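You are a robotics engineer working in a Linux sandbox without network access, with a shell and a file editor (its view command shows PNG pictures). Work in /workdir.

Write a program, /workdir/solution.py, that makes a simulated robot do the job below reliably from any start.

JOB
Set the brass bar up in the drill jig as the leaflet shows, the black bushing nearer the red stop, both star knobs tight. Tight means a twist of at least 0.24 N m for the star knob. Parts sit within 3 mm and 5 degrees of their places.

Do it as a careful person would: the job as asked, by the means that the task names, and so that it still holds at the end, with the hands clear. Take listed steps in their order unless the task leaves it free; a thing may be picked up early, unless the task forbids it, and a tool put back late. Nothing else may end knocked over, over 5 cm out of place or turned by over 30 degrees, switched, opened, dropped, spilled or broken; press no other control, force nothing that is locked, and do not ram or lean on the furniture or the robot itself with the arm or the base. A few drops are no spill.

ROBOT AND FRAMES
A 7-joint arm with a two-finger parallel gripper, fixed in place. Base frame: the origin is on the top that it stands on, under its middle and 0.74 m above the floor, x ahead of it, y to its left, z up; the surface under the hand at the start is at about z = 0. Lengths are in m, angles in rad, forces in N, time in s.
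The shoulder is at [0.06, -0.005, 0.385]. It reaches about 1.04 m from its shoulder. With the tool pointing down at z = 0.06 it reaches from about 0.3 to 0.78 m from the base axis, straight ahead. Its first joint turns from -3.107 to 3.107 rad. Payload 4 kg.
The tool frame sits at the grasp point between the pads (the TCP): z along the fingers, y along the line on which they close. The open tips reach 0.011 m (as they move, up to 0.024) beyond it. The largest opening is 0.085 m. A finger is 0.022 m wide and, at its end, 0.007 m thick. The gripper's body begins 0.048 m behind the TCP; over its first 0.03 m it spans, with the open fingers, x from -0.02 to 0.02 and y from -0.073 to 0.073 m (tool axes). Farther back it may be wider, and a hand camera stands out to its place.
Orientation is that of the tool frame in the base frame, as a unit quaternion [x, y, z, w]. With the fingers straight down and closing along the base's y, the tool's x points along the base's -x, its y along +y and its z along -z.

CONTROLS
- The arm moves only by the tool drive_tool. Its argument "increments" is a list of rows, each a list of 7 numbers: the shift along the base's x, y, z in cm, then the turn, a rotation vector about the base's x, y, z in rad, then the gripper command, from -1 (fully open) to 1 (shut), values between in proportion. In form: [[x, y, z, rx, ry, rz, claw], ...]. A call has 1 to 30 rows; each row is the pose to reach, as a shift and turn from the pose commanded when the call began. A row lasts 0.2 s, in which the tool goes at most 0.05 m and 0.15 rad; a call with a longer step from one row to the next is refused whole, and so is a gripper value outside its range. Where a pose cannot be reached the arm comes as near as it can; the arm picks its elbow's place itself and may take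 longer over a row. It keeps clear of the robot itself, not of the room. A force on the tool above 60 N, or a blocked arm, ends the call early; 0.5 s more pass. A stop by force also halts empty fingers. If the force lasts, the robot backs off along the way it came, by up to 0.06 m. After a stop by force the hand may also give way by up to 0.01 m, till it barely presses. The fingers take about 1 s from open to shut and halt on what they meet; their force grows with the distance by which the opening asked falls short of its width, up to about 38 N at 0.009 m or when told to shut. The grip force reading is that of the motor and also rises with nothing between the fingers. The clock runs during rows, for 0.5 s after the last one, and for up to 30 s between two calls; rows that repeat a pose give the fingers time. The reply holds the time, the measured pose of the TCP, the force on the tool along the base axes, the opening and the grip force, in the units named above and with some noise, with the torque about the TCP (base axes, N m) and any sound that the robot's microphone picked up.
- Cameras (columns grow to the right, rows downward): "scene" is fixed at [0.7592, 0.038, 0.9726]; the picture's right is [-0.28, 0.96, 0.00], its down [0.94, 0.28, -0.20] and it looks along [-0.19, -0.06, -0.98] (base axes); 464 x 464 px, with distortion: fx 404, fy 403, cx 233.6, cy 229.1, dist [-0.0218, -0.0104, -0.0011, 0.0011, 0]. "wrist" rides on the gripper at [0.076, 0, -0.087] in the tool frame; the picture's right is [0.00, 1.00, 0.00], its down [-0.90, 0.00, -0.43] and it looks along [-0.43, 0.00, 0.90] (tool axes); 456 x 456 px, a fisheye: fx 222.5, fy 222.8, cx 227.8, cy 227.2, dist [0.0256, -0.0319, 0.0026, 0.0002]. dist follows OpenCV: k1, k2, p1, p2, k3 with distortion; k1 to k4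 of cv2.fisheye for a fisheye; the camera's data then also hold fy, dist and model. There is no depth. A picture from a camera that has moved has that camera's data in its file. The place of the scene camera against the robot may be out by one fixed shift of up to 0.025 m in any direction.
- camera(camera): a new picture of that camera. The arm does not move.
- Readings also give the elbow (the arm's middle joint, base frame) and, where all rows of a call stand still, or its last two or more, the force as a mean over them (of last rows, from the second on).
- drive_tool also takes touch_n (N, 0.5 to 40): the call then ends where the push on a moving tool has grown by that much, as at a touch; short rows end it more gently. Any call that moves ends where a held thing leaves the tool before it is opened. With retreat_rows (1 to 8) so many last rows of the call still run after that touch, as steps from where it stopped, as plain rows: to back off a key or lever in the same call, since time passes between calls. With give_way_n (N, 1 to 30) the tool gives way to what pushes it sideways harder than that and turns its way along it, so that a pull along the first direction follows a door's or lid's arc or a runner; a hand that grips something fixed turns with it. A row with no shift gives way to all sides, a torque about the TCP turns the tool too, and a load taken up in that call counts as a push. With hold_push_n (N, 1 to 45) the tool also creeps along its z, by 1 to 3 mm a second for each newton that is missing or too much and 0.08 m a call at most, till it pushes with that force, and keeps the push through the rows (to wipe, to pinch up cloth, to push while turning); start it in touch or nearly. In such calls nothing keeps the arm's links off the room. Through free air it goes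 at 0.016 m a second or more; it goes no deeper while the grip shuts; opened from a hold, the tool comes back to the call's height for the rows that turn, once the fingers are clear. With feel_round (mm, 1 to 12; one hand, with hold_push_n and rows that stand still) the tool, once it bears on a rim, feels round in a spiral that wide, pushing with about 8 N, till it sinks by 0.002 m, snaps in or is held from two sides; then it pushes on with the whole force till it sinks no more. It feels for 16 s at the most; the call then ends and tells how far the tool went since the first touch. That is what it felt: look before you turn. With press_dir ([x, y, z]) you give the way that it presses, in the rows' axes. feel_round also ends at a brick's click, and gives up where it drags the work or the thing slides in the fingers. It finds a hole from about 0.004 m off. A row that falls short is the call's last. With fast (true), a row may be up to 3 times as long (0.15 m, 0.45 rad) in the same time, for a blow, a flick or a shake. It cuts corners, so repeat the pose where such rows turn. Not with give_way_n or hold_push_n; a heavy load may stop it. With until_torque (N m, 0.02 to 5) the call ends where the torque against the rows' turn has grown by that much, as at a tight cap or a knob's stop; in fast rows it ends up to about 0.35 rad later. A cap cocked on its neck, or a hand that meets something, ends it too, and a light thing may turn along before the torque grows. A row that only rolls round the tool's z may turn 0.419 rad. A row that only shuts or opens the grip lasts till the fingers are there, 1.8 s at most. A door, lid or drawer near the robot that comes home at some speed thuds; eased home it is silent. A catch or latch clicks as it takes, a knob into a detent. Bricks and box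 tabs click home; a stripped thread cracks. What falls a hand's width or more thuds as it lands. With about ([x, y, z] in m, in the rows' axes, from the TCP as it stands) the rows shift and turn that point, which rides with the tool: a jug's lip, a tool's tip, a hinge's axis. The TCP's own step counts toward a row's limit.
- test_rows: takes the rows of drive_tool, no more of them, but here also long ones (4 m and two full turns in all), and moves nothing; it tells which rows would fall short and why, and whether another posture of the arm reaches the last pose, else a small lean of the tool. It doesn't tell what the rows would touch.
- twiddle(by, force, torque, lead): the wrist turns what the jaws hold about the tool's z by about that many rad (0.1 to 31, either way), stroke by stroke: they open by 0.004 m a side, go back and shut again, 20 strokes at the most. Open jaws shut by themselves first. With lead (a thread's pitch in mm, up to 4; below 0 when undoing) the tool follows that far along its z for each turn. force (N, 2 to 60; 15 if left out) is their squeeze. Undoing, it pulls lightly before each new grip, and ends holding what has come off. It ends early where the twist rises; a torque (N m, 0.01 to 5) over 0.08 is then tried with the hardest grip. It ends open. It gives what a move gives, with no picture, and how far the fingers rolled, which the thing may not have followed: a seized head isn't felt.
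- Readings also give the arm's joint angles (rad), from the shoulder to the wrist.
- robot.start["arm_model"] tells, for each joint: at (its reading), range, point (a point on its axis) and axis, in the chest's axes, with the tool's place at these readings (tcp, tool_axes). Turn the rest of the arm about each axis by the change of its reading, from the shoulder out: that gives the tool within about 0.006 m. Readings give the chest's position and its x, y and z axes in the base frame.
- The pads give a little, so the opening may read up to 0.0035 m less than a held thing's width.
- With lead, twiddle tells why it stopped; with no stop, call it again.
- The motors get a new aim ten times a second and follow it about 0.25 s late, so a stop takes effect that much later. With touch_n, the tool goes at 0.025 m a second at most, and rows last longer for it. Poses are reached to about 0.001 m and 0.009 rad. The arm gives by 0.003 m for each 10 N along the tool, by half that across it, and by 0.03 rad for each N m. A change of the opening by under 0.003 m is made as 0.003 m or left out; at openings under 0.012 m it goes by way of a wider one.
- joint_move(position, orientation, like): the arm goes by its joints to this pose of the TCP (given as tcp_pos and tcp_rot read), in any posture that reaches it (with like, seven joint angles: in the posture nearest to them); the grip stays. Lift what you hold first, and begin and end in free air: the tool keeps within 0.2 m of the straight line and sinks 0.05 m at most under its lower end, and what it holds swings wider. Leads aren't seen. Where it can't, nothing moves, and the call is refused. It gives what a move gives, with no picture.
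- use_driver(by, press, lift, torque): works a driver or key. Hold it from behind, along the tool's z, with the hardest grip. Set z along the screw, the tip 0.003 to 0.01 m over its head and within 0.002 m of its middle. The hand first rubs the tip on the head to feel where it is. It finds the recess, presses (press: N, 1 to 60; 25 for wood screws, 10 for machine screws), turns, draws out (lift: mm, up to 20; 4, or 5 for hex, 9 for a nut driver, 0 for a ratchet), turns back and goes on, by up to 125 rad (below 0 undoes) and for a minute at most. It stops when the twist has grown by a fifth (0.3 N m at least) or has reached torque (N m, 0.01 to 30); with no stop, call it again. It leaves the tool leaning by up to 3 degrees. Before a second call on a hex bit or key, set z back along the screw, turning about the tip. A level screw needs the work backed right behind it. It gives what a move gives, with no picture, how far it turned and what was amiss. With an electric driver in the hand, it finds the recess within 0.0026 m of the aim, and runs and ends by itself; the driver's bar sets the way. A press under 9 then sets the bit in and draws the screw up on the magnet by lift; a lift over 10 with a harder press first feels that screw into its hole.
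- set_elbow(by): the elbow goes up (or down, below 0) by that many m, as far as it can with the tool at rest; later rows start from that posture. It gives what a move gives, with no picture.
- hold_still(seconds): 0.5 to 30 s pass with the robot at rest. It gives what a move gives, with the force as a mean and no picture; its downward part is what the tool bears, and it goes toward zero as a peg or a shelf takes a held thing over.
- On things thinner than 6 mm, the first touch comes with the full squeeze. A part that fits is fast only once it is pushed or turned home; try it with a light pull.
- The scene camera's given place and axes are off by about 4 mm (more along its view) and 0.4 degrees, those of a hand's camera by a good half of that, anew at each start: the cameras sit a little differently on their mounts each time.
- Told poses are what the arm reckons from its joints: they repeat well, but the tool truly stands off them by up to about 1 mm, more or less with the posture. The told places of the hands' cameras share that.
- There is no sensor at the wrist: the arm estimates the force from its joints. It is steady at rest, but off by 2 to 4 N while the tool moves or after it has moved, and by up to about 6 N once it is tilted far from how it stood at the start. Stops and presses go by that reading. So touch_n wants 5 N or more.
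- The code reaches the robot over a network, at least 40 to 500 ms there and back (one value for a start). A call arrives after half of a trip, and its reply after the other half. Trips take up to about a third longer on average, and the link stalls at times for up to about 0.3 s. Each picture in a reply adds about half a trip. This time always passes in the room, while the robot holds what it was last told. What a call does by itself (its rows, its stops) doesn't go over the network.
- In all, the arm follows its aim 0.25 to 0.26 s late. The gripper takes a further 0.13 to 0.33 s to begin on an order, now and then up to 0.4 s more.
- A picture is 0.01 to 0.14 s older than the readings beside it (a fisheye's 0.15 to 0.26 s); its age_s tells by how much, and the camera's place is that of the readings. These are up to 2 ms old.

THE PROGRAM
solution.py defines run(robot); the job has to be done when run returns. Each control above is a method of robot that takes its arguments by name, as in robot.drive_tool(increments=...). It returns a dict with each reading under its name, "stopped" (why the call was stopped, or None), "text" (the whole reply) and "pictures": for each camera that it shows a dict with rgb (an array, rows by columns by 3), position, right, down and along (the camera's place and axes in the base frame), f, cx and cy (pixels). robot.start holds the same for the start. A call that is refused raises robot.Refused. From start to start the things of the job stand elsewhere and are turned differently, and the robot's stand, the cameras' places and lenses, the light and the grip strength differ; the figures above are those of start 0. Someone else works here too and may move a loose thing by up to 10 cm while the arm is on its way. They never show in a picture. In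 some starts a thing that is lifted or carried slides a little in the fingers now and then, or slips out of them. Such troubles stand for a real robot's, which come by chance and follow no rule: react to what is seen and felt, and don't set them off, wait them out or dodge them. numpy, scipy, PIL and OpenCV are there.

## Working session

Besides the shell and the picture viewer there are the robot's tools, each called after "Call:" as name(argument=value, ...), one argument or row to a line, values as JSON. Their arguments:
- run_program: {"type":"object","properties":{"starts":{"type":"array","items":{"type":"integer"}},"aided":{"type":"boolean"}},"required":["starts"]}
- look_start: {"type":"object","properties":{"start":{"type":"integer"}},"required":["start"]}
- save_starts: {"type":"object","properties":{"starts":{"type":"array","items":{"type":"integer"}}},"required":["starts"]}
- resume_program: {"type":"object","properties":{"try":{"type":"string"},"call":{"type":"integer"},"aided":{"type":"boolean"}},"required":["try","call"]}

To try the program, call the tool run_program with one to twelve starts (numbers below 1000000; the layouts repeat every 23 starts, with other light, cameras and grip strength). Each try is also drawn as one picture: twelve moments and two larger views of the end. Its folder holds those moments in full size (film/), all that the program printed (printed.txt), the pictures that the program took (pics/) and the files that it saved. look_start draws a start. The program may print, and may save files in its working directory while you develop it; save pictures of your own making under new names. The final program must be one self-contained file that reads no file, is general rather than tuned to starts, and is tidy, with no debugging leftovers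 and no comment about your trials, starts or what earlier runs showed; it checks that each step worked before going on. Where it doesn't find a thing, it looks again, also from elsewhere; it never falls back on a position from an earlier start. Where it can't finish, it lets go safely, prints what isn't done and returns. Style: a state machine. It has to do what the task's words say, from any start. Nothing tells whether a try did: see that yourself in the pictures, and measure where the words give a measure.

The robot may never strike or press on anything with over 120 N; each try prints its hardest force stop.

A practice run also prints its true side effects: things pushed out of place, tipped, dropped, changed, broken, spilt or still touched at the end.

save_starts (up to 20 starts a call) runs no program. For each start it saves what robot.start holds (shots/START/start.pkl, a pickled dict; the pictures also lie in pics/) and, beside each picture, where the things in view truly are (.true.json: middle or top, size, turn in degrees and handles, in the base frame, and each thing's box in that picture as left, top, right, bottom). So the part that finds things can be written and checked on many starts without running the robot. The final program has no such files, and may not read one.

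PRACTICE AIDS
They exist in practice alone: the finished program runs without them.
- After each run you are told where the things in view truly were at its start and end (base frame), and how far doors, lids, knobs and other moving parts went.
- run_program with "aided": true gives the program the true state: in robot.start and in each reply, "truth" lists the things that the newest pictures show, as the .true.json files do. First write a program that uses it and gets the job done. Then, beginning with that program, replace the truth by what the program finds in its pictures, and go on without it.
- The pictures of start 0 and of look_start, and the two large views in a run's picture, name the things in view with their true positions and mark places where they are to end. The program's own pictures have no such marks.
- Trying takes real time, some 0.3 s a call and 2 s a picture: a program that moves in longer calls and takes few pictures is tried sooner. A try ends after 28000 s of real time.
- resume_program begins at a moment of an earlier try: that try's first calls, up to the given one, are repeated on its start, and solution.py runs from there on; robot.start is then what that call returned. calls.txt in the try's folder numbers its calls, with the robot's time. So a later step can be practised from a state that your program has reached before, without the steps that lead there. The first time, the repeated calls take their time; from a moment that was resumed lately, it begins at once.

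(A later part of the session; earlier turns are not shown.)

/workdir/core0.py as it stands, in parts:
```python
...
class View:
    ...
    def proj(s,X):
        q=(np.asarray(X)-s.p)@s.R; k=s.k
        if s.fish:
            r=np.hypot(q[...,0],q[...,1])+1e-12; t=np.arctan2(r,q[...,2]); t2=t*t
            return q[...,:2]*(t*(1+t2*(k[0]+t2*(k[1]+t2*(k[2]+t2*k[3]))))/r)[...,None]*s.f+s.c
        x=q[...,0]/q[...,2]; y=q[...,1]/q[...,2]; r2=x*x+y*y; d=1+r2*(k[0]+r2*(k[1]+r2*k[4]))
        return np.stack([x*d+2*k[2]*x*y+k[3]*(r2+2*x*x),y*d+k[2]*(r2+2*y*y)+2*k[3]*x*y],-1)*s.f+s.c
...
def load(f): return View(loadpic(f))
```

View /workdir/v/a.png

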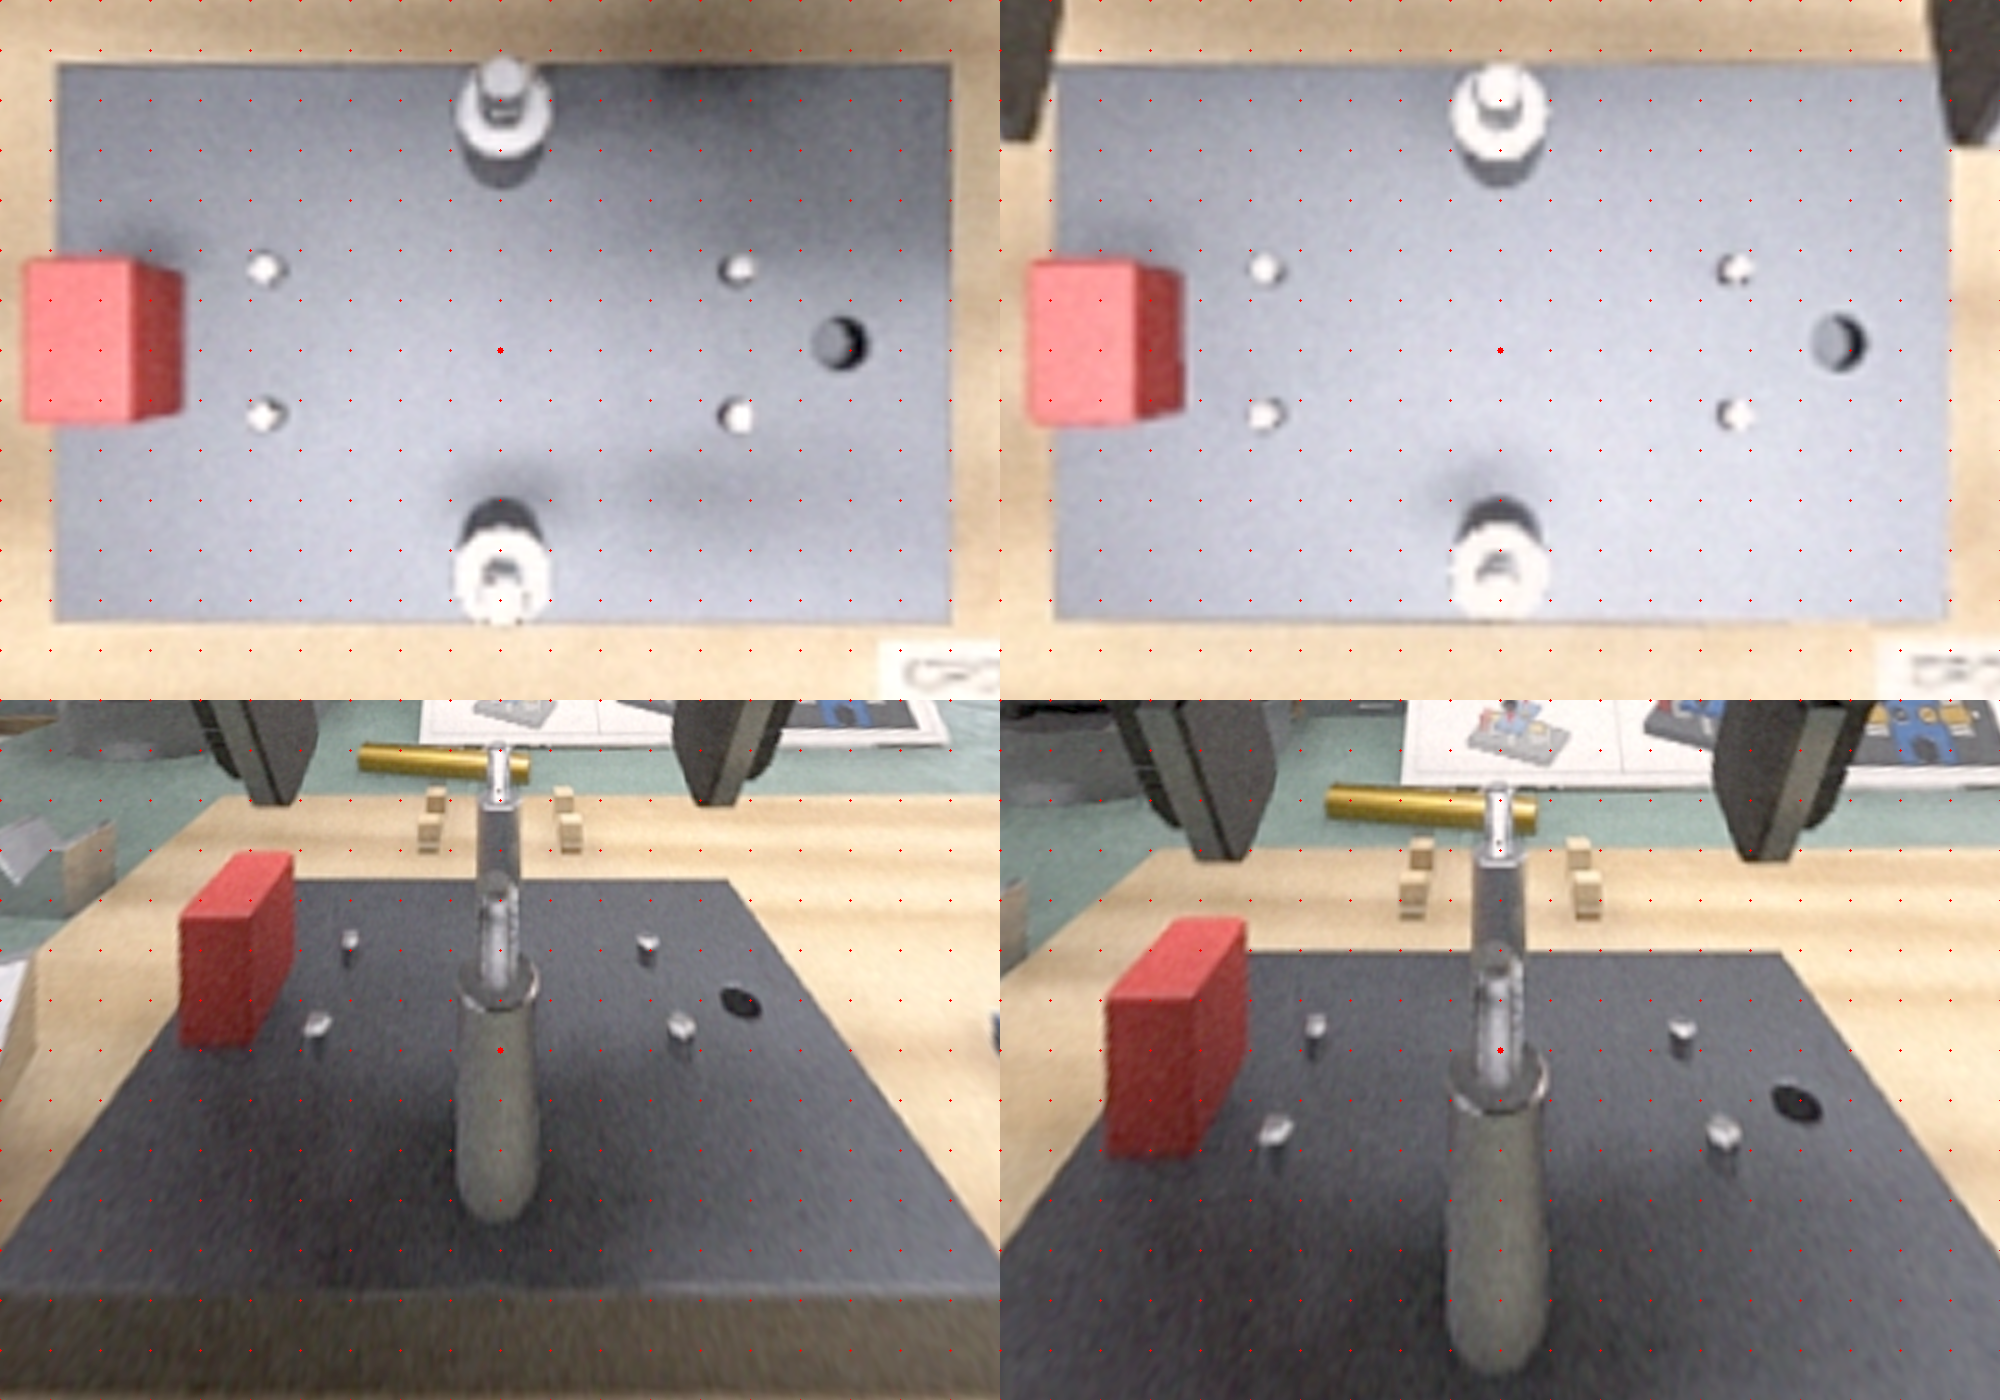

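```bash
mkdir -p /workdir/src; cd /workdir; cat > src/10_geometry.py <<'E'
import time
from dataclasses import dataclass, field

import cv2
import numpy as np
from scipy.spatial.transform import Rotation

MM = 0.001
EX, EY, EZ = np.eye(3)


# ---------------------------------------------------------------- poses and shapes

def unit(v):
    return v / (np.linalg.norm(v, axis=-1, keepdims=True) + 1e-12)


def turn(vector):
    """Rotation matrix of a rotation vector."""
    return cv2.Rodrigues(np.asarray(vector, float))[0]


def turn_vector(matrix):
    return Rotation.from_matrix(matrix).as_rotvec()


def pose(position=(0, 0, 0), rotation=None):
    result = np.eye(4)
    result[:3, 3] = position
    if rotation is not None:
        result[:3, :3] = rotation
    return result


def flat_pose(x, y, z, yaw):
    return pose((x, y, z), turn(yaw * EZ))


def inverse(p):
    return pose(-p[:3, :3].T @ p[:3, 3], p[:3, :3].T)


def apply(p, points):
    return np.asarray(points) @ p[:3, :3].T + p[:3, 3]


def shifted(p, by):
    return pose(p[:3, 3] + by, p[:3, :3])


def nudged(p, step):
    """The pose shifted by step[:3] and turned by step[3:] about its own origin."""
    return pose(p[:3, 3] + step[:3], turn(step[3:]) @ p[:3, :3])


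def difference(a, b):
    """The step that nudges pose b into pose a."""
    return np.r_[a[:3, 3] - b[:3, 3], turn_vector(a[:3, :3] @ b[:3, :3].T)]


def angle_between(a, b):
    return np.arccos(np.clip(unit(a) @ unit(b), -1, 1))


def circle(count, phase=0.0):
    angles = phase + np.arange(count) * 2 * np.pi / count
    return np.c_[np.cos(angles), np.sin(angles), np.zeros(count)]


class Solids:
    """A set of convex solids, each given by its bounding planes (normal, offset)."""

    def __init__(self, solids=()):
        self.solids = list(solids)
        self.planes = np.vstack(self.solids) if self.solids else np.zeros((0, 4))
        self.starts = np.cumsum([0] + [len(s) for s in self.solids[:-1]])

    def __add__(self, other):
        return Solids(self.solids + other.solids)

    def at(self, p):
        normals = self.planes[:, :3] @ p[:3, :3].T
        planes = np.c_[normals, self.planes[:, 3] + normals @ p[:3, 3]]
        return Solids(np.split(planes, self.starts[1:]))

    def distance(self, points):
        """Distance of each point from the nearest solid; below zero inside."""
        heights = self.planes[:, :3] @ points.T - self.planes[:, 3:]
        return np.maximum.reduceat(heights, self.starts).min(axis=0)

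    def hide(self, points, eye, slack=0.3 * MM):
        """Which points are hidden from the eye."""
        if not self.solids:
            return np.zeros(len(points), bool)
        height = self.planes[:, :3] @ points.T - self.planes[:, 3:] + slack
        rate = self.planes[:, :3] @ (eye - points).T
        crossing = -height / np.where(np.abs(rate) < 1e-12, 1e-12, rate)
        enter = np.maximum.reduceat(np.where(rate < 0, crossing, 0.0), self.starts)
        leave = np.minimum.reduceat(np.where(rate >= 0, crossing, 1.0), self.starts)
        return ((np.maximum(enter, 0) < np.minimum(leave, 1))).any(axis=0)


class Shape:
    """A rigid thing: its solids, and points along the edges that a camera can see of it.

    Sizes are handed over in mm. Round pieces stand along the shape's z axis.
    """

    def __init__(self, spacing=2.0):
        self.spacing = spacing
        self.body = Solids()
        self.points = np.zeros((0, 3))
        self.tangents = np.zeros((0, 3))
        self.flanks = np.zeros((0, 5))      # a point of a cylinder's axis, its radius, the side
        self.corners = np.zeros((0, 3))

    def _count(self, length):
        return max(1, int(length / self.spacing + 0.37))

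    def _edges(self, points, tangents):
        self.points = np.vstack([self.points, points * MM])
        self.tangents = np.vstack([self.tangents, np.broadcast_to(tangents, points.shape)])

    def line(self, a, b):
        a, b = np.array(a, float), np.array(b, float)
        count = self._count(np.linalg.norm(b - a))
        self._edges(a + np.outer((np.arange(count) + 0.5) / count, b - a), unit(b - a))
        return self

    def outline(self, corners):
        for a, b in zip(corners, np.roll(corners, -1, axis=0)):
            self.line(a, b)
        return self

    def ring(self, x, y, z, radius):
        spokes = circle(max(8, self._count(2 * np.pi * radius)))
        self._edges(spokes * radius + (x, y, z), np.cross(EZ, spokes))
        return self

    def prism(self, face, along, edges=True):
        """A convex face swept along a vector."""
        face, along = np.array(face, float), np.array(along, float)
        middle = face.mean(axis=0) + along / 2
        cap = unit(np.cross(face[1] - face[0], face[2] - face[1]))
        normals = np.vstack([unit(np.cross(np.roll(face, -1, axis=0) - face, along)), cap, cap])
        anchors = np.vstack([face, face[0], face[0] + along])
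        normals *= np.sign(((anchors - middle) * normals).sum(axis=1))[:, None]
        self.body += Solids([np.c_[normals, (normals * anchors).sum(axis=1) * MM]])
        self.corners = np.vstack([self.corners, face * MM, (face + along) * MM])
        if edges:
            self.outline(face).outline(face + along)
            for corner in face:
                self.line(corner, corner + along)
        return self

    def box(self, x0, x1, y0, y1, z0, z1, edges=True):
        face = [(x0, y0, z0), (x1, y0, z0), (x1, y1, z0), (x0, y1, z0)]
        return self.prism(face, (0, 0, z1 - z0), edges)

    def cylinder(self, x, y, radius, z0, z1, edges=True):
        self.prism(circle(12) * radius + (x, y, z0), (0, 0, z1 - z0), edges=False)
        if edges:
            self.ring(x, y, z0, radius).ring(x, y, z1, radius)
            count = self._count(z1 - z0)
            rows = [(x * MM, y * MM, (z0 + (z1 - z0) * (i + 0.5) / count) * MM, radius * MM, side)
                    for i in range(count) for side in (-1, 1)]
            self.flanks = np.vstack([self.flanks, rows])
        return self

    def contour(self, eye):
        """Edge points and tangents for an eye given in the shape's frame, hidden ones too."""
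        axis, radius, side = self.flanks[:, :3], self.flanks[:, 3:4], self.flanks[:, 4:]
        toward = (eye - axis) * (1, 1, 0)
        lean = np.minimum(radius / (np.linalg.norm(toward, axis=1, keepdims=True) + 1e-9), 1)
        out = lean * unit(toward) + side * np.sqrt(1 - lean ** 2) * np.cross(EZ, unit(toward))
        return (np.vstack([self.points, axis + radius * out]),
                np.vstack([self.tangents, np.tile(EZ, (len(axis), 1))]))
E
cat > meas.py <<'E'
exec(open('/workdir/src/10_geometry.py').read())
from core0 import load,View,loadpic
def prep(v):
    v.img=cv2.GaussianBlur(v.rgb.astype(np.float32),(0,0),0.6); return v
def terms(v,X,T,reach,sig):
    uv=v.proj(X); d=unit(v.proj(X+1e-4*T)-uv); n=np.c_[-d[:,1],d[:,0]]
    off=np.arange(-reach-1,reach+1.01,0.5)
    prof=0
    for a in(-1,0,1):
        s=(uv[:,None]+a*d[:,None]+off[None,:,None]*n[:,None]).astype(np.float32)
        prof=prof+cv2.remap(v.img,s[...,0],s[...,1],cv2.INTER_CUBIC)/3
    g=np.linalg.norm(prof[:,2:]-prof[:,:-2],axis=2); o=off[2:-2]
    l,c,r=g[:,:-2],g[:,1:-1],g[:,2:]
    pk=(c>=l)&(c>r)&(c>5)
    pos=o+0.25*(l-r)/np.minimum(l-2*c+r,-1e-6)
    sc=pk*np.sqrt(c)*np.exp(-0.5*(o/sig)**2)
    k=sc.argmax(1);i=np.arange(len(X))
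    res=pos[i,k]; w=np.where(sc[i,k]>0,np.minimum(c[i,k]/25,1),0); res=np.where(w>0,res,0)
    G=np.stack([((v.proj(X+1e-5*e)-uv)*n).sum(1)/1e-5 for e in np.eye(3)],1)
    return res,w,G
def fingers(w=85):
    s=Shape()
    for sg in(-1,1):
        a,b=sorted((sg*(w/2-1),sg*(w/2+15)))
        s.box(-12,12,a,b,-30,12,False)
        a,b=sorted((sg*(w/2-5),sg*(w/2+35)))
        s.box(-21,21,a,b,-100,-25,False)
    return s.body
CAMR=np.c_[[0,1,0],[-0.9031,0,-0.4294],[-0.4294,0,0.9031]]; CAM=pose([0.076,0,-0.087],CAMR)
def measure(build,par,free,P,views,cal=None,fitcal=False,fixpose=(),show=None,pervw=0.0003,extra=None):
    par=dict(par); cal=np.zeros(6) if cal is None else cal.copy(); V=[prep(load(f)) for f in views]; C0=[pose(v.p,v.R) for v in V]
    dv=np.zeros((len(V),3)); nf=len(free); N=12+nf+3*len(V)
    for it,(reach,sig) in enumerate([(6,4)]*3+[(4,2)]*3+[(2,1)]*10):
        S=build(**par); Sp=[build(**{**par,k:par[k]+1e-4}) for k in free]
        H=np.zeros((N,N));b=np.zeros(N);allr=[];dbg=[]
        for j,(v,c0) in enumerate(zip(V,C0)):
            c=shifted(c0@pose(cal[:3],turn(cal[3:])),dv[j]); v.p=c[:3,3];v.R=c[:3,:3]
            eye=apply(inverse(P),v.p); p,t=S.contour(eye); X=apply(P,p);T=t@P[:3,:3].T
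            uv=v.proj(X)
            ok=~S.body.hide(p,eye)&~fingers().at(c0@inverse(CAM)).hide(X,v.p)&(np.linalg.norm(uv-228,axis=1)<200)
            if extra is not None: ok&=~extra.hide(X,v.p)
            r,w,G=terms(v,X[ok],T[ok],reach,sig); w=w/(1+(r/(0.5*sig))**2)**2
            J=np.zeros((len(r),N)); J[:,:3]=G;J[:,3:6]=np.cross(X[ok]-P[:3,3],G)
            J[:,6:9]=-G@v.R;J[:,9:12]=-np.cross(X[ok]-v.p,G)@v.R
            for i,s in enumerate(Sp): J[:,12+i]=(((s.contour(eye)[0]-p)[ok]@P[:3,:3].T)*G).sum(1)/1e-4
            J[:,12+nf+3*j:15+nf+3*j]=-G
            H+=J.T@(J*w[:,None])/0.5**2;b+=J.T@(w*r)/0.5**2;allr.append(r[w>0.05]);dbg.append(uv[ok])
        pr=np.r_[[1/0.02]*3,[1/0.5]*3,[1/0.003 if fitcal else 1e7]*3,[1/0.005 if fitcal else 1e7]*3,[1/1.5]*nf,[1/pervw]*(3*len(V))]**2
        for i in fixpose: pr[i]=1e14
        cur=np.r_[np.zeros(6),cal*fitcal,np.zeros(nf),dv.ravel()]
        x=np.linalg.solve(H+np.diag(pr),b-pr*cur)
        P=nudged(P,x[:6]);cal+=x[6:12];dv+=x[12+nf:].reshape(-1,3)
        for i,k in enumerate(free): par[k]+=x[12+i]
    sd=np.sqrt(np.diag(np.linalg.inv(H+np.diag(pr))))
    print('pos',np.round(P[:3,3]*1000,2),'rot',np.round(np.degrees(turn_vector(P[:3,:3])),2),'cal',np.round(cal*1000,2),'rms',np.round([np.median(np.abs(r)) for r in allr],2))
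    print({k:(round(float(par[k]),2),round(float(sd[12+i]),2)) for i,k in enumerate(free)}); print('dv',np.round(dv*1000,2).tolist())
    if show:
        ims=[]
        for v,uv in zip(V,dbg):
            lo=uv.min(0);hi=uv.max(0);m=(lo+hi)/2;h=(hi-lo).max()/2+6;k=300/h
            M=np.array([[k,0,300-k*m[0]],[0,k,300-k*m[1]]]);im=cv2.warpAffine(v.rgb[:,:,::-1],M,(600,600),flags=cv2.INTER_CUBIC);im=(255*(im/255.)**0.6).astype(np.uint8)
            for u in uv@M[:,:2].T+M[:,2]: cv2.circle(im,(int(round(u[0])),int(round(u[1]))),1,(0,255,0),-1)
            ims.append(im)
        while len(ims)%3: ims.append(ims[0]*0)
        cv2.imwrite(show,np.vstack([np.hstack(ims[i:i+3]) for i in range(0,len(ims),3)]))
    return P,cal,par
E
cat > m1.py <<'E'
from meas import *
def jig(hx,hy,zb,rx0,rx1,ry,rz,py,pr,pz,sr,sz,dx,dy,dr,dz,hxx,hr):
    s=Shape().box(-hx,hx,-hy,hy,zb,0).box(rx0,rx1,-ry,ry,0,rz).ring(hxx,0,0,hr)
    for g in(-1,1):
        s.cylinder(0,g*py,pr,0,pz).cylinder(0,g*py,sr,pz,sz)
        for h in(-1,1): s.cylinder(h*dx,g*dy,dr,0,dz)
    return s
par=dict(hx=88,hy=55,zb=-16,rx0=-80,rx1=-62,ry=14,rz=34,py=38,pr=8,pz=40,sr=4,sz=61,dx=45,dy=14,dr=3,dz=6,hxx=67,hr=5.5)
F=[f'runs/005_start10/pics/{n:03d}_wrist.png' for n in(2,4,7,9,11,14,16)]
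P,cal,par=measure(jig,par,[k for k in par if k not in('hx',)],flat_pose(0.28,-0.343,0.022,0),F,fitcal=True,show='v/a.png')
np.save('cal10.npy',cal)
E
time python3 m1.py
```

```text
pos [ 280.06 -341.92   25.51] rot [-0.18 -0.1   0.09] cal [-1.22  0.08  1.38  1.54  4.04 -3.18] rms [0.13 0.17 0.17 0.24 0.16 0.24 0.18]
{'hy': (54.96, 0.03), 'zb': (-17.9, 0.12), 'rx0': (-79.95, 0.06), 'rx1': (-62.03, 0.05), 'ry': (13.74, 0.03), 'rz': (33.28, 0.08), 'py': (38.05, 0.03), 'pr': (7.84, 0.02), 'pz': (38.15, 0.09), 'sr': (3.83, 0.03), 'sz': (56.33, 0.12), 'dx': (44.16, 0.06), 'dy': (14.09, 0.06), 'dr': (2.41, 0.04), 'dz': (0.73, 0.17), 'hxx': (66.43, 0.1), 'hr': (5.22, 0.07)}
dv [[0.03, 0.02, -0.18], [-0.05, 0.01, -0.39], [0.01, -0.1, 0.07], [0.14, -0.04, 0.32], [-0.06, -0.0, 0.34], [-0.2, -0.02, -0.11], [0.12, 0.13, -0.05]]
real	0m8.699s
user	0m12.700s
sys	0m0.636s
```

View /workdir/v/a.png

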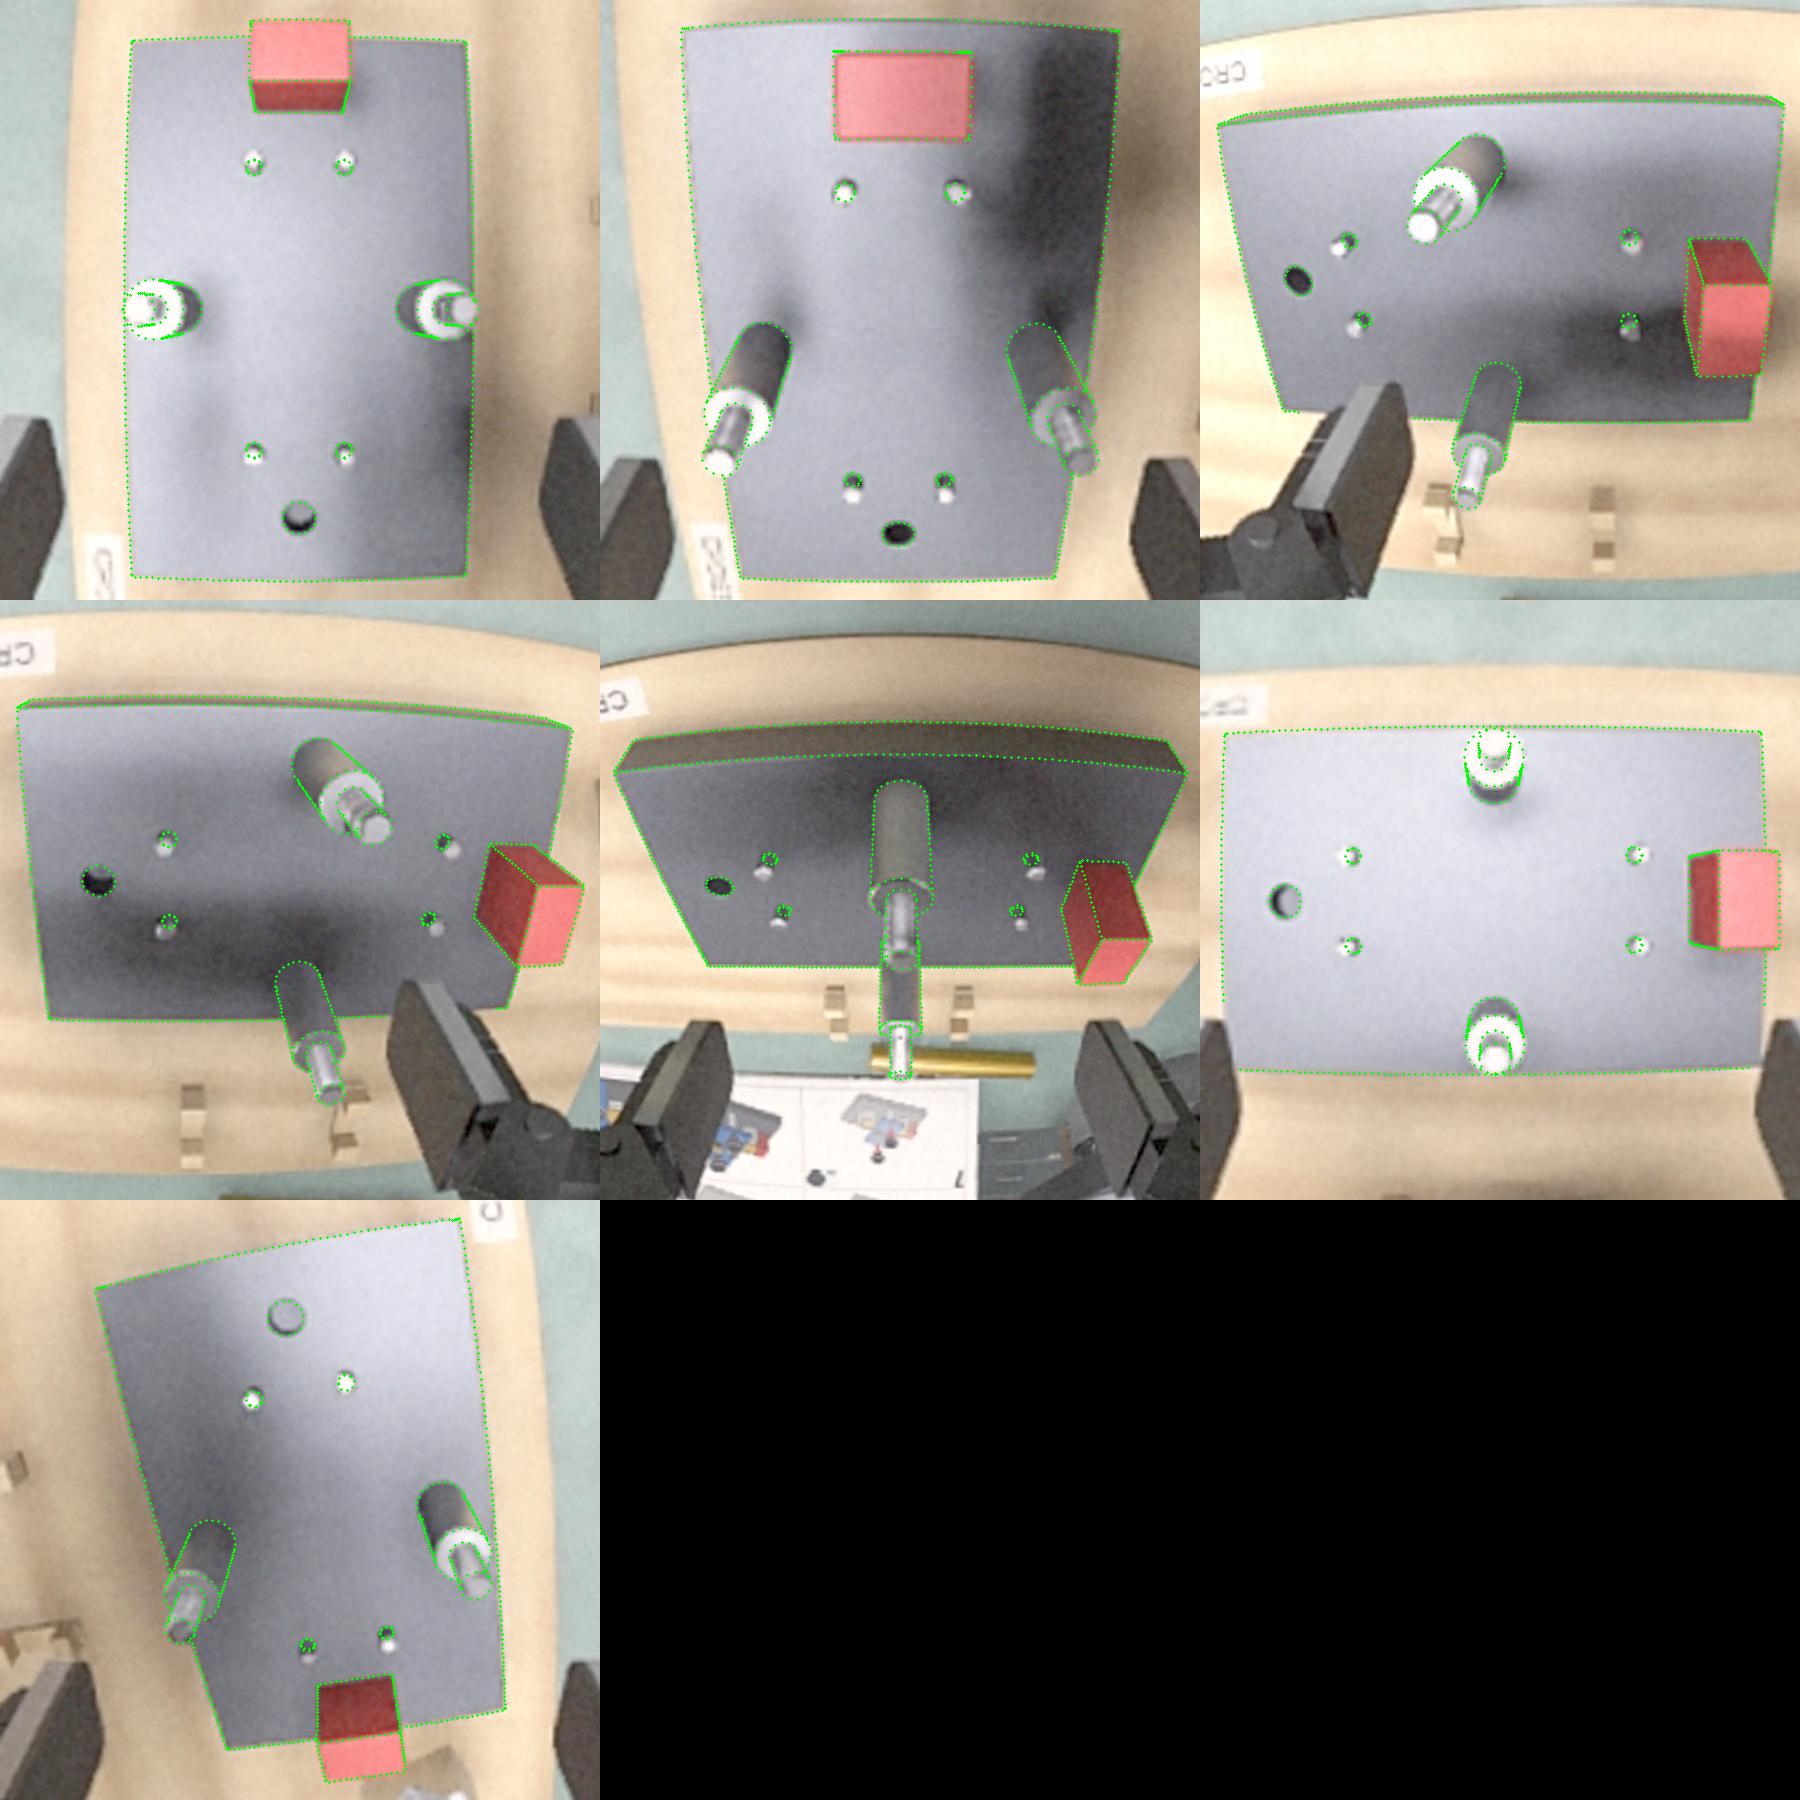

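```bash
cd /workdir; cat > m2.py <<'E'
from meas import *
import sys
cal=np.load('cal10.npy')
F=lambda *ns:[f'runs/005_start10/pics/{n:03d}_wrist.png' for n in ns]
def vee(hx,hy,h,gy,gz):
    s=Shape(1.5)
    for g in(-1,1):
        s.prism([(-hx,0,0),(-hx,g*hy,0),(-hx,g*hy,h),(-hx,g*gy,h),(-hx,0,gz)],(2*hx,0,0),False)
    f=np.array([(-hx,-hy,0),(-hx,hy,0),(-hx,hy,h),(-hx,gy,h),(-hx,0,gz),(-hx,-gy,h),(-hx,-hy,h)])
    s.outline(f).outline(f+(2*hx,0,0))
    for c in f: s.line(c,c+(2*hx,0,0))
    return s
measure(vee,dict(hx=12,hy=22,h=30,gy=16.5,gz=14),['hx','hy','gy','gz'],flat_pose(0.143,-0.360,0.007,np.radians(-158)),F(19,21,24,7,14),cal,show='v/a.png')
def plate(hx,hy,h,bx,br,sy,sr):
    s=Shape().box(-hx,hx,-hy,hy,0,h)
    for g in(-1,1): s.ring(g*bx,0,h,br).ring(0,g*sy,h,sr)
    return s
measure(plate,dict(hx=29,hy=52,h=10,bx=15,br=7,sy=38,sr=4.8),['hx','hy','bx','br','sy','sr'],flat_pose(0.47,-0.371,0.007,np.radians(-99)),F(26,29,4),cal,show='v/b.png')
def bush(r,sr,sz,h,br): return Shape(1).cylinder(0,0,sr,0,sz).cylinder(0,0,r,sz,h).ring(0,0,h,br)
measure(bush,dict(r=10,sr=6.5,sz=10,h=22,br=3),['r','sr','sz','br'],flat_pose(0.558,-0.536,0.001,0),F(31,34,36,38),cal,fixpose=(3,4,5),show='v/c.png')
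def knob(r,sr,sz,h): return Shape(1).cylinder(0,0,sr,0,sz).prism(circle(6)*r+(0,0,sz),(0,0,h-sz))
for yaw in (15,45):
  measure(knob,dict(r=17,sr=9,sz=14,h=26),['r','sr','sz'],flat_pose(0.59,-0.483,0.001,np.radians(yaw)),F(31,34,36,38),cal,fixpose=(3,4),show=f'v/d{yaw}.png')
ims=[cv2.imread(f'v/{n}.png') for n in('a','b')];cv2.imwrite('v/a.png',np.vstack(ims))
ims=[cv2.imread(f'v/{n}.png')[:600] for n in('c','d15','d45')];cv2.imwrite('v/b.png',np.vstack(ims))
E
time python3 m2.py
```

```text
pos [ 143.19 -360.44    5.4 ] rot [   0.     -0.22 -158.05] cal [-1.22  0.08  1.38  1.54  4.04 -3.18] rms [0.24 0.24 0.16 0.17 0.14]
{'hx': (11.84, 0.03), 'hy': (21.67, 0.05), 'gy': (16.02, 0.05), 'gz': (14.08, 0.13)}
dv [[-0.1, -0.03, 0.17], [-0.03, 0.13, -0.33], [0.06, -0.2, 0.02], [0.14, 0.17, 0.01], [-0.07, -0.07, 0.13]]
pos [ 469.92 -370.81    5.7 ] rot [ -0.1    0.13 -99.48] cal [-1.22  0.08  1.38  1.54  4.04 -3.18] rms [0.17 0.15 0.15]
{'hx': (28.84, 0.06), 'hy': (51.99, 0.13), 'bx': (14.98, 0.07), 'br': (7.27, 0.05), 'sy': (38.07, 0.13), 'sr': (4.5, 0.06)}
dv [[-0.13, -0.0, 0.2], [0.33, 0.03, -0.01], [-0.2, -0.03, -0.19]]
pos [ 557.89 -535.51   -0.89] rot [0. 0. 0.] cal [-1.22  0.08  1.38  1.54  4.04 -3.18] rms [0.28 0.26 0.21 0.37]
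{'r': (9.95, 0.04), 'sr': (5.9, 0.08), 'sz': (10.41, 0.12), 'br': (3.39, 0.14)}
dv [[-0.22, -0.05, 0.03], [-0.02, -0.03, 0.04], [0.16, -0.04, 0.19], [0.07, 0.12, -0.26]]
pos [ 589.94 -482.85   -1.42] rot [ 0.    0.   16.36] cal [-1.22  0.08  1.38  1.54  4.04 -3.18] rms [0.35 0.26 0.24 0.25]
{'r': (17.2, 0.06), 'sr': (8.88, 0.08), 'sz': (13.84, 0.11)}
dv [[0.12, 0.08, 0.19], [-0.06, -0.09, -0.23], [-0.03, -0.27, 0.25], [-0.04, 0.29, -0.21]]
pos [ 5.8960e+02 -4.8278e+02 -1.2000e-01] rot [ 0.    0.   47.35] cal [-1.22  0.08  1.38  1.54  4.04 -3.18] rms [0.19 0.17 0.23 0.24]
{'r': (16.56, 0.06), 'sr': (9.53, 0.06), 'sz': (11.41, 0.13)}
dv [[-0.26, -0.01, -0.21], [-0.1, -0.05, -0.0], [0.23, -0.11, 0.14], [0.13, 0.16, 0.07]]
real	0m7.954s
user	0m7.623s
sys	0m0.629s
```

View /workdir/v/b.png

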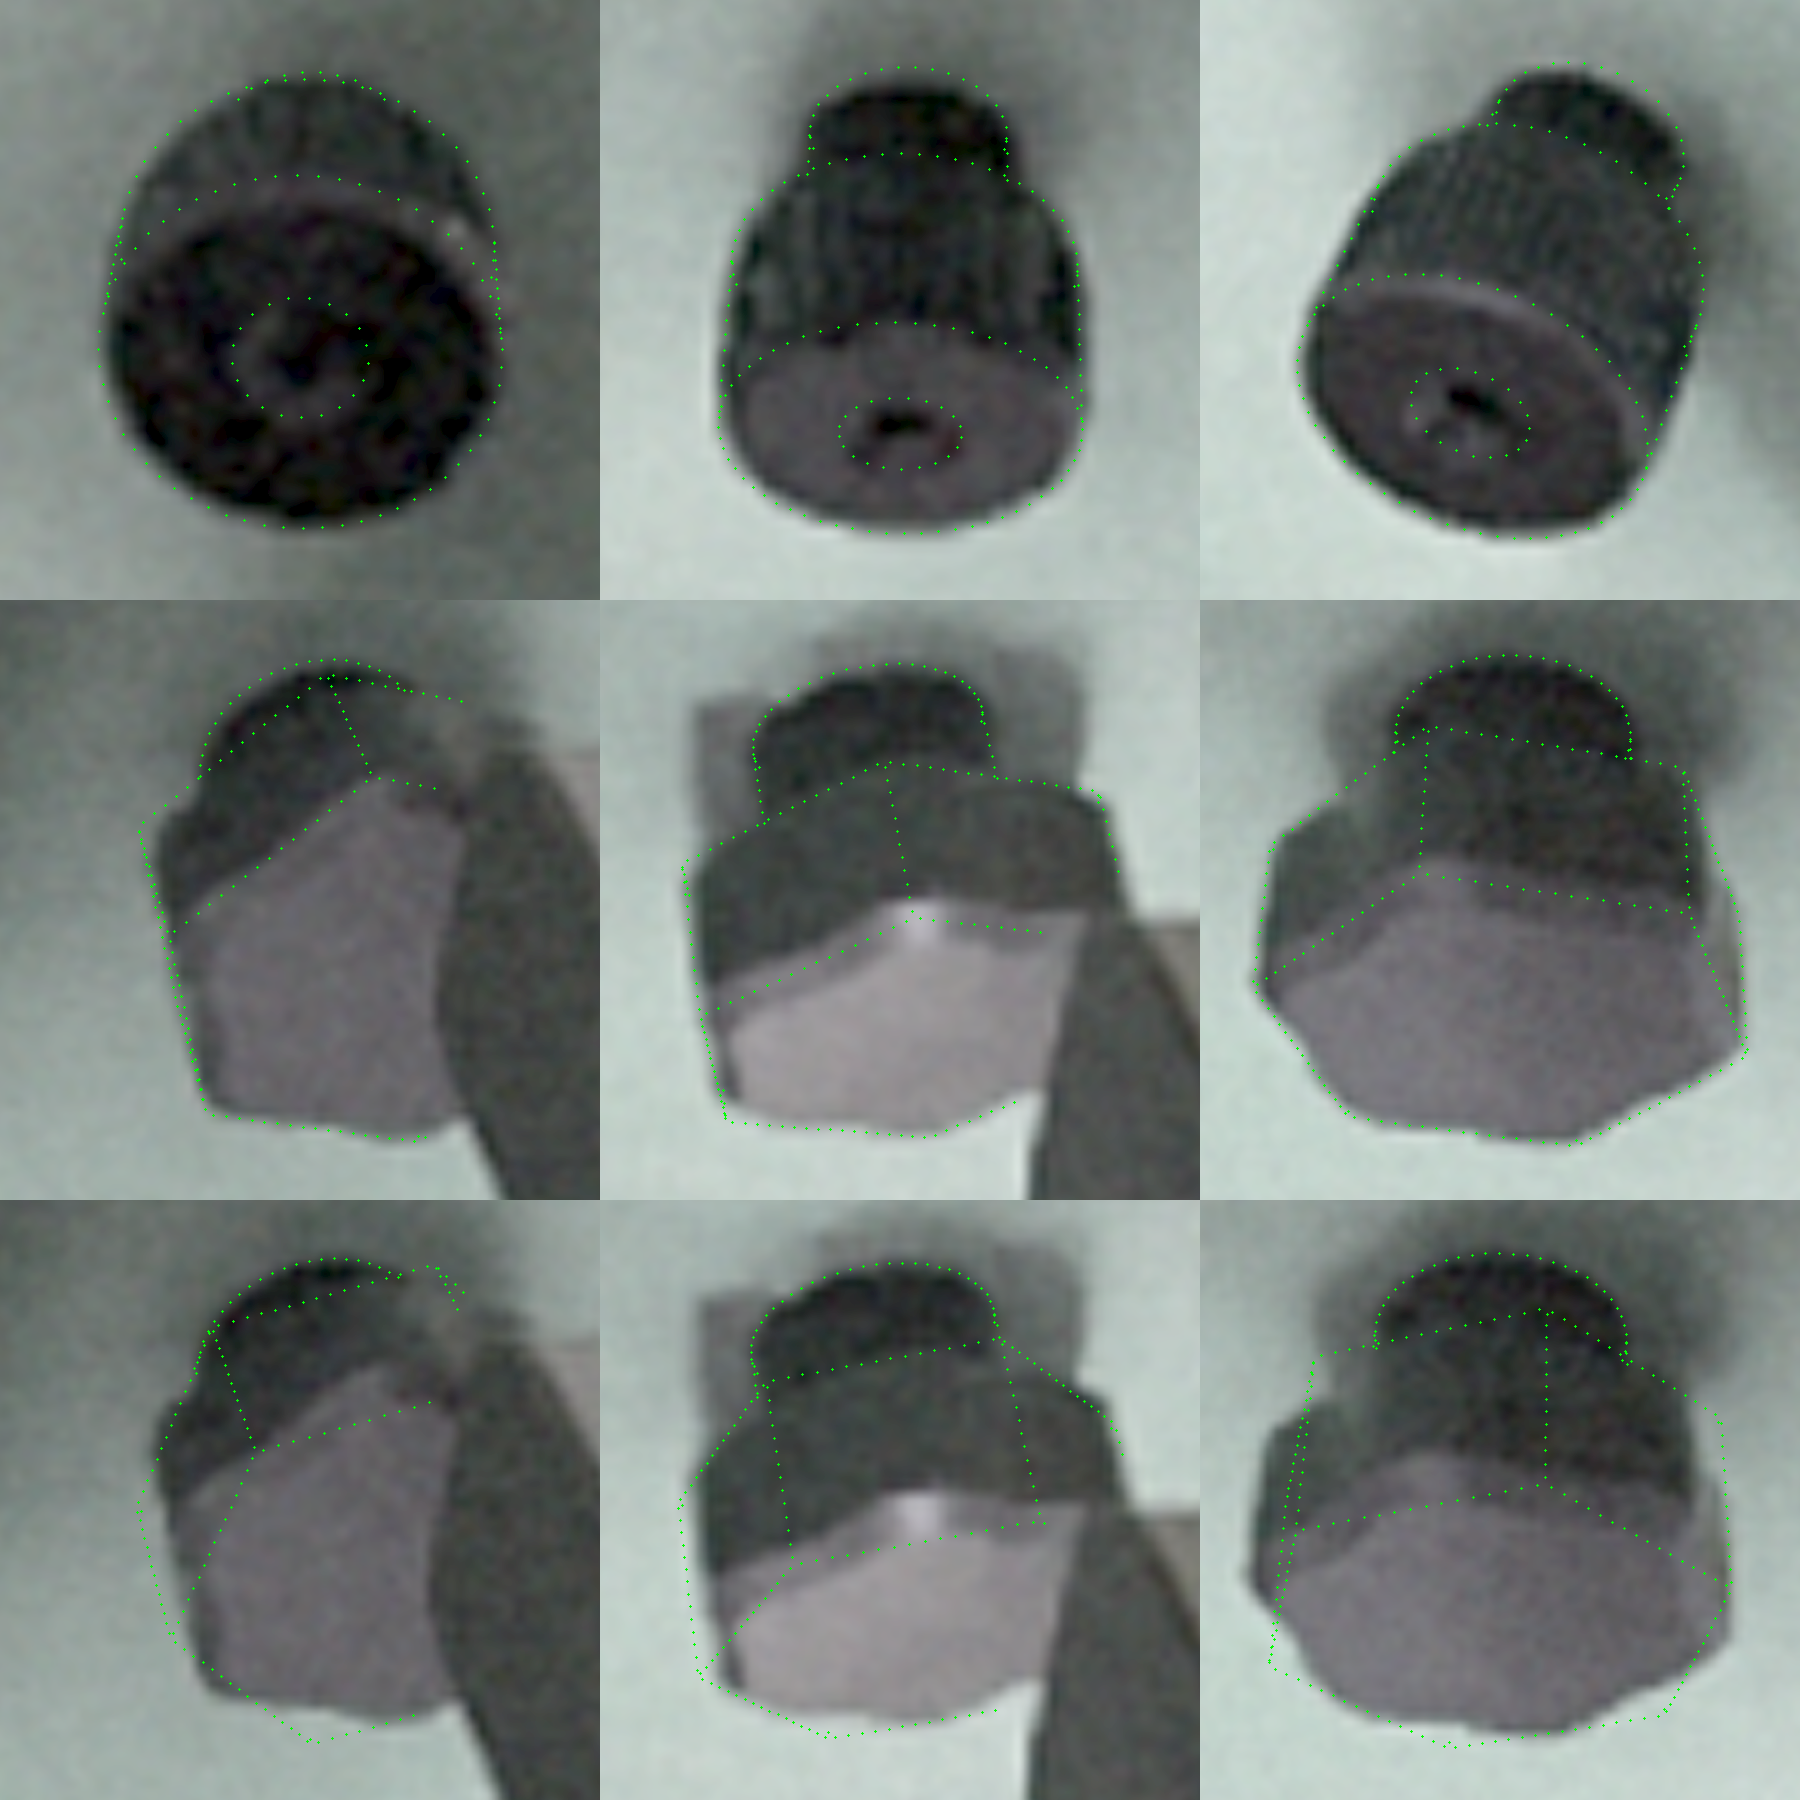

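```bash
cd /workdir; cat > m3.py <<'E'
from meas import *
import pickle
ref=None
for s in list(range(12))+[23,46]:
    d=pickle.load(open(f'shots/{s}/start.pkl','rb')); v=View(d['pictures']['wrist'])
    T=pose(d['tcp_pos'],Rotation.from_quat(d['tcp_rot']).as_matrix()); C=inverse(T)@pose(v.p,v.R)
    print(s,np.round(C[:3,3]*1000,1),np.round(1000*turn_vector(C[:3,:3]@CAMR.T),1),v.f,v.c,v.k,d['gripper_width'])
ims=[]
for s in (0,1,2,3,5,10):
    d=pickle.load(open(f'shots/{s}/start.pkl','rb')); im=d['pictures']['wrist']['rgb'][250:340,90:366,::-1]
    im=(255*(cv2.resize(im,None,fx=3.5,fy=3.5,interpolation=cv2.INTER_CUBIC)/255.)**0.5).astype(np.uint8)
    for x in(153,303): im[:,int((x-90+.5)*3.5)]=(0,0,255)
    im[int(12.5*3.5)]=(0,0,255)
    ims.append(im)
cv2.imwrite('v/a.png',np.vstack([np.hstack(ims[i:i+2]) for i in(0,2,4)]))
E
python3 m3.py
```

```text
0 [ 76.5  -0.3 -86.4] [1.5 0.  1.4] [222.5 222.8] [227.8 227.2] [ 0.0256 -0.0319  0.0026  0.0002] 0.085
1 [ 76.6   0.4 -86.7] [-2.  -0.6 -2. ] [222.5 222.8] [227.8 227.2] [ 0.0256 -0.0319  0.0026  0.0002] 0.0853
2 [ 76.2   0.6 -86.6] [ 2.1 -2.  -0.5] [222.5 222.8] [227.8 227.2] [ 0.0256 -0.0319  0.0026  0.0002] 0.0852
3 [ 74.7   0.5 -86.4] [-0.1 -1.7 -0.7] [222.5 222.8] [227.8 227.2] [ 0.0256 -0.0319  0.0026  0.0002] 0.0852
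4 [ 76.5   0.8 -86.5] [ 1.  -1.7  0.9] [222.5 222.8] [227.8 227.2] [ 0.0256 -0.0319  0.0026  0.0002] 0.0852
5 [ 76.3   0.4 -86.9] [1.1 0.4 0.7] [222.5 222.8] [227.8 227.2] [ 0.0256 -0.0319  0.0026  0.0002] 0.0853
6 [ 76.4  -0.9 -86.6] [ 0.1 -1.1  0.2] [222.5 222.8] [227.8 227.2] [ 0.0256 -0.0319  0.0026  0.0002] 0.0851
7 [ 75.   -0.6 -86.5] [ 0.9 -0.8 -1. ] [222.5 222.8] [227.8 227.2] [ 0.0256 -0.0319  0.0026  0.0002] 0.0853
8 [ 75.8  -0.5 -86.8] [-0.2 -0.5 -1.3] [222.5 222.8] [227.8 227.2] [ 0.0256 -0.0319  0.0026  0.0002] 0.0853
9 [ 76.1  -1.  -86.4] [ 2.  -1.8 -0.4] [222.5 222.8] [227.8 227.2] [ 0.0256 -0.0319  0.0026  0.0002] 0.0853
10 [ 75.9   1.  -86.9] [-0.2 -2.   2.2] [222.5 222.8] [227.8 227.2] [ 0.0256 -0.0319  0.0026  0.0002] 0.0851
11 [ 75.    0.4 -86.5] [ 0.9 -0.2 -0.8] [222.5 222.8] [227.8 227.2] [ 0.0256 -0.0319  0.0026  0.0002] 0.0853
23 [ 74.4  -0.  -86.4] [-0.5 -0.   1. ] [222.5 222.8] [227.8 227.2] [ 0.0256 -0.0319  0.0026  0.0002] 0.0852
46 [ 75.5  -0.6 -86.7] [ 0.  -1.8  1.7] [222.5 222.8] [227.8 227.2] [ 0.0256 -0.0319  0.0026  0.0002] 0.0853
```

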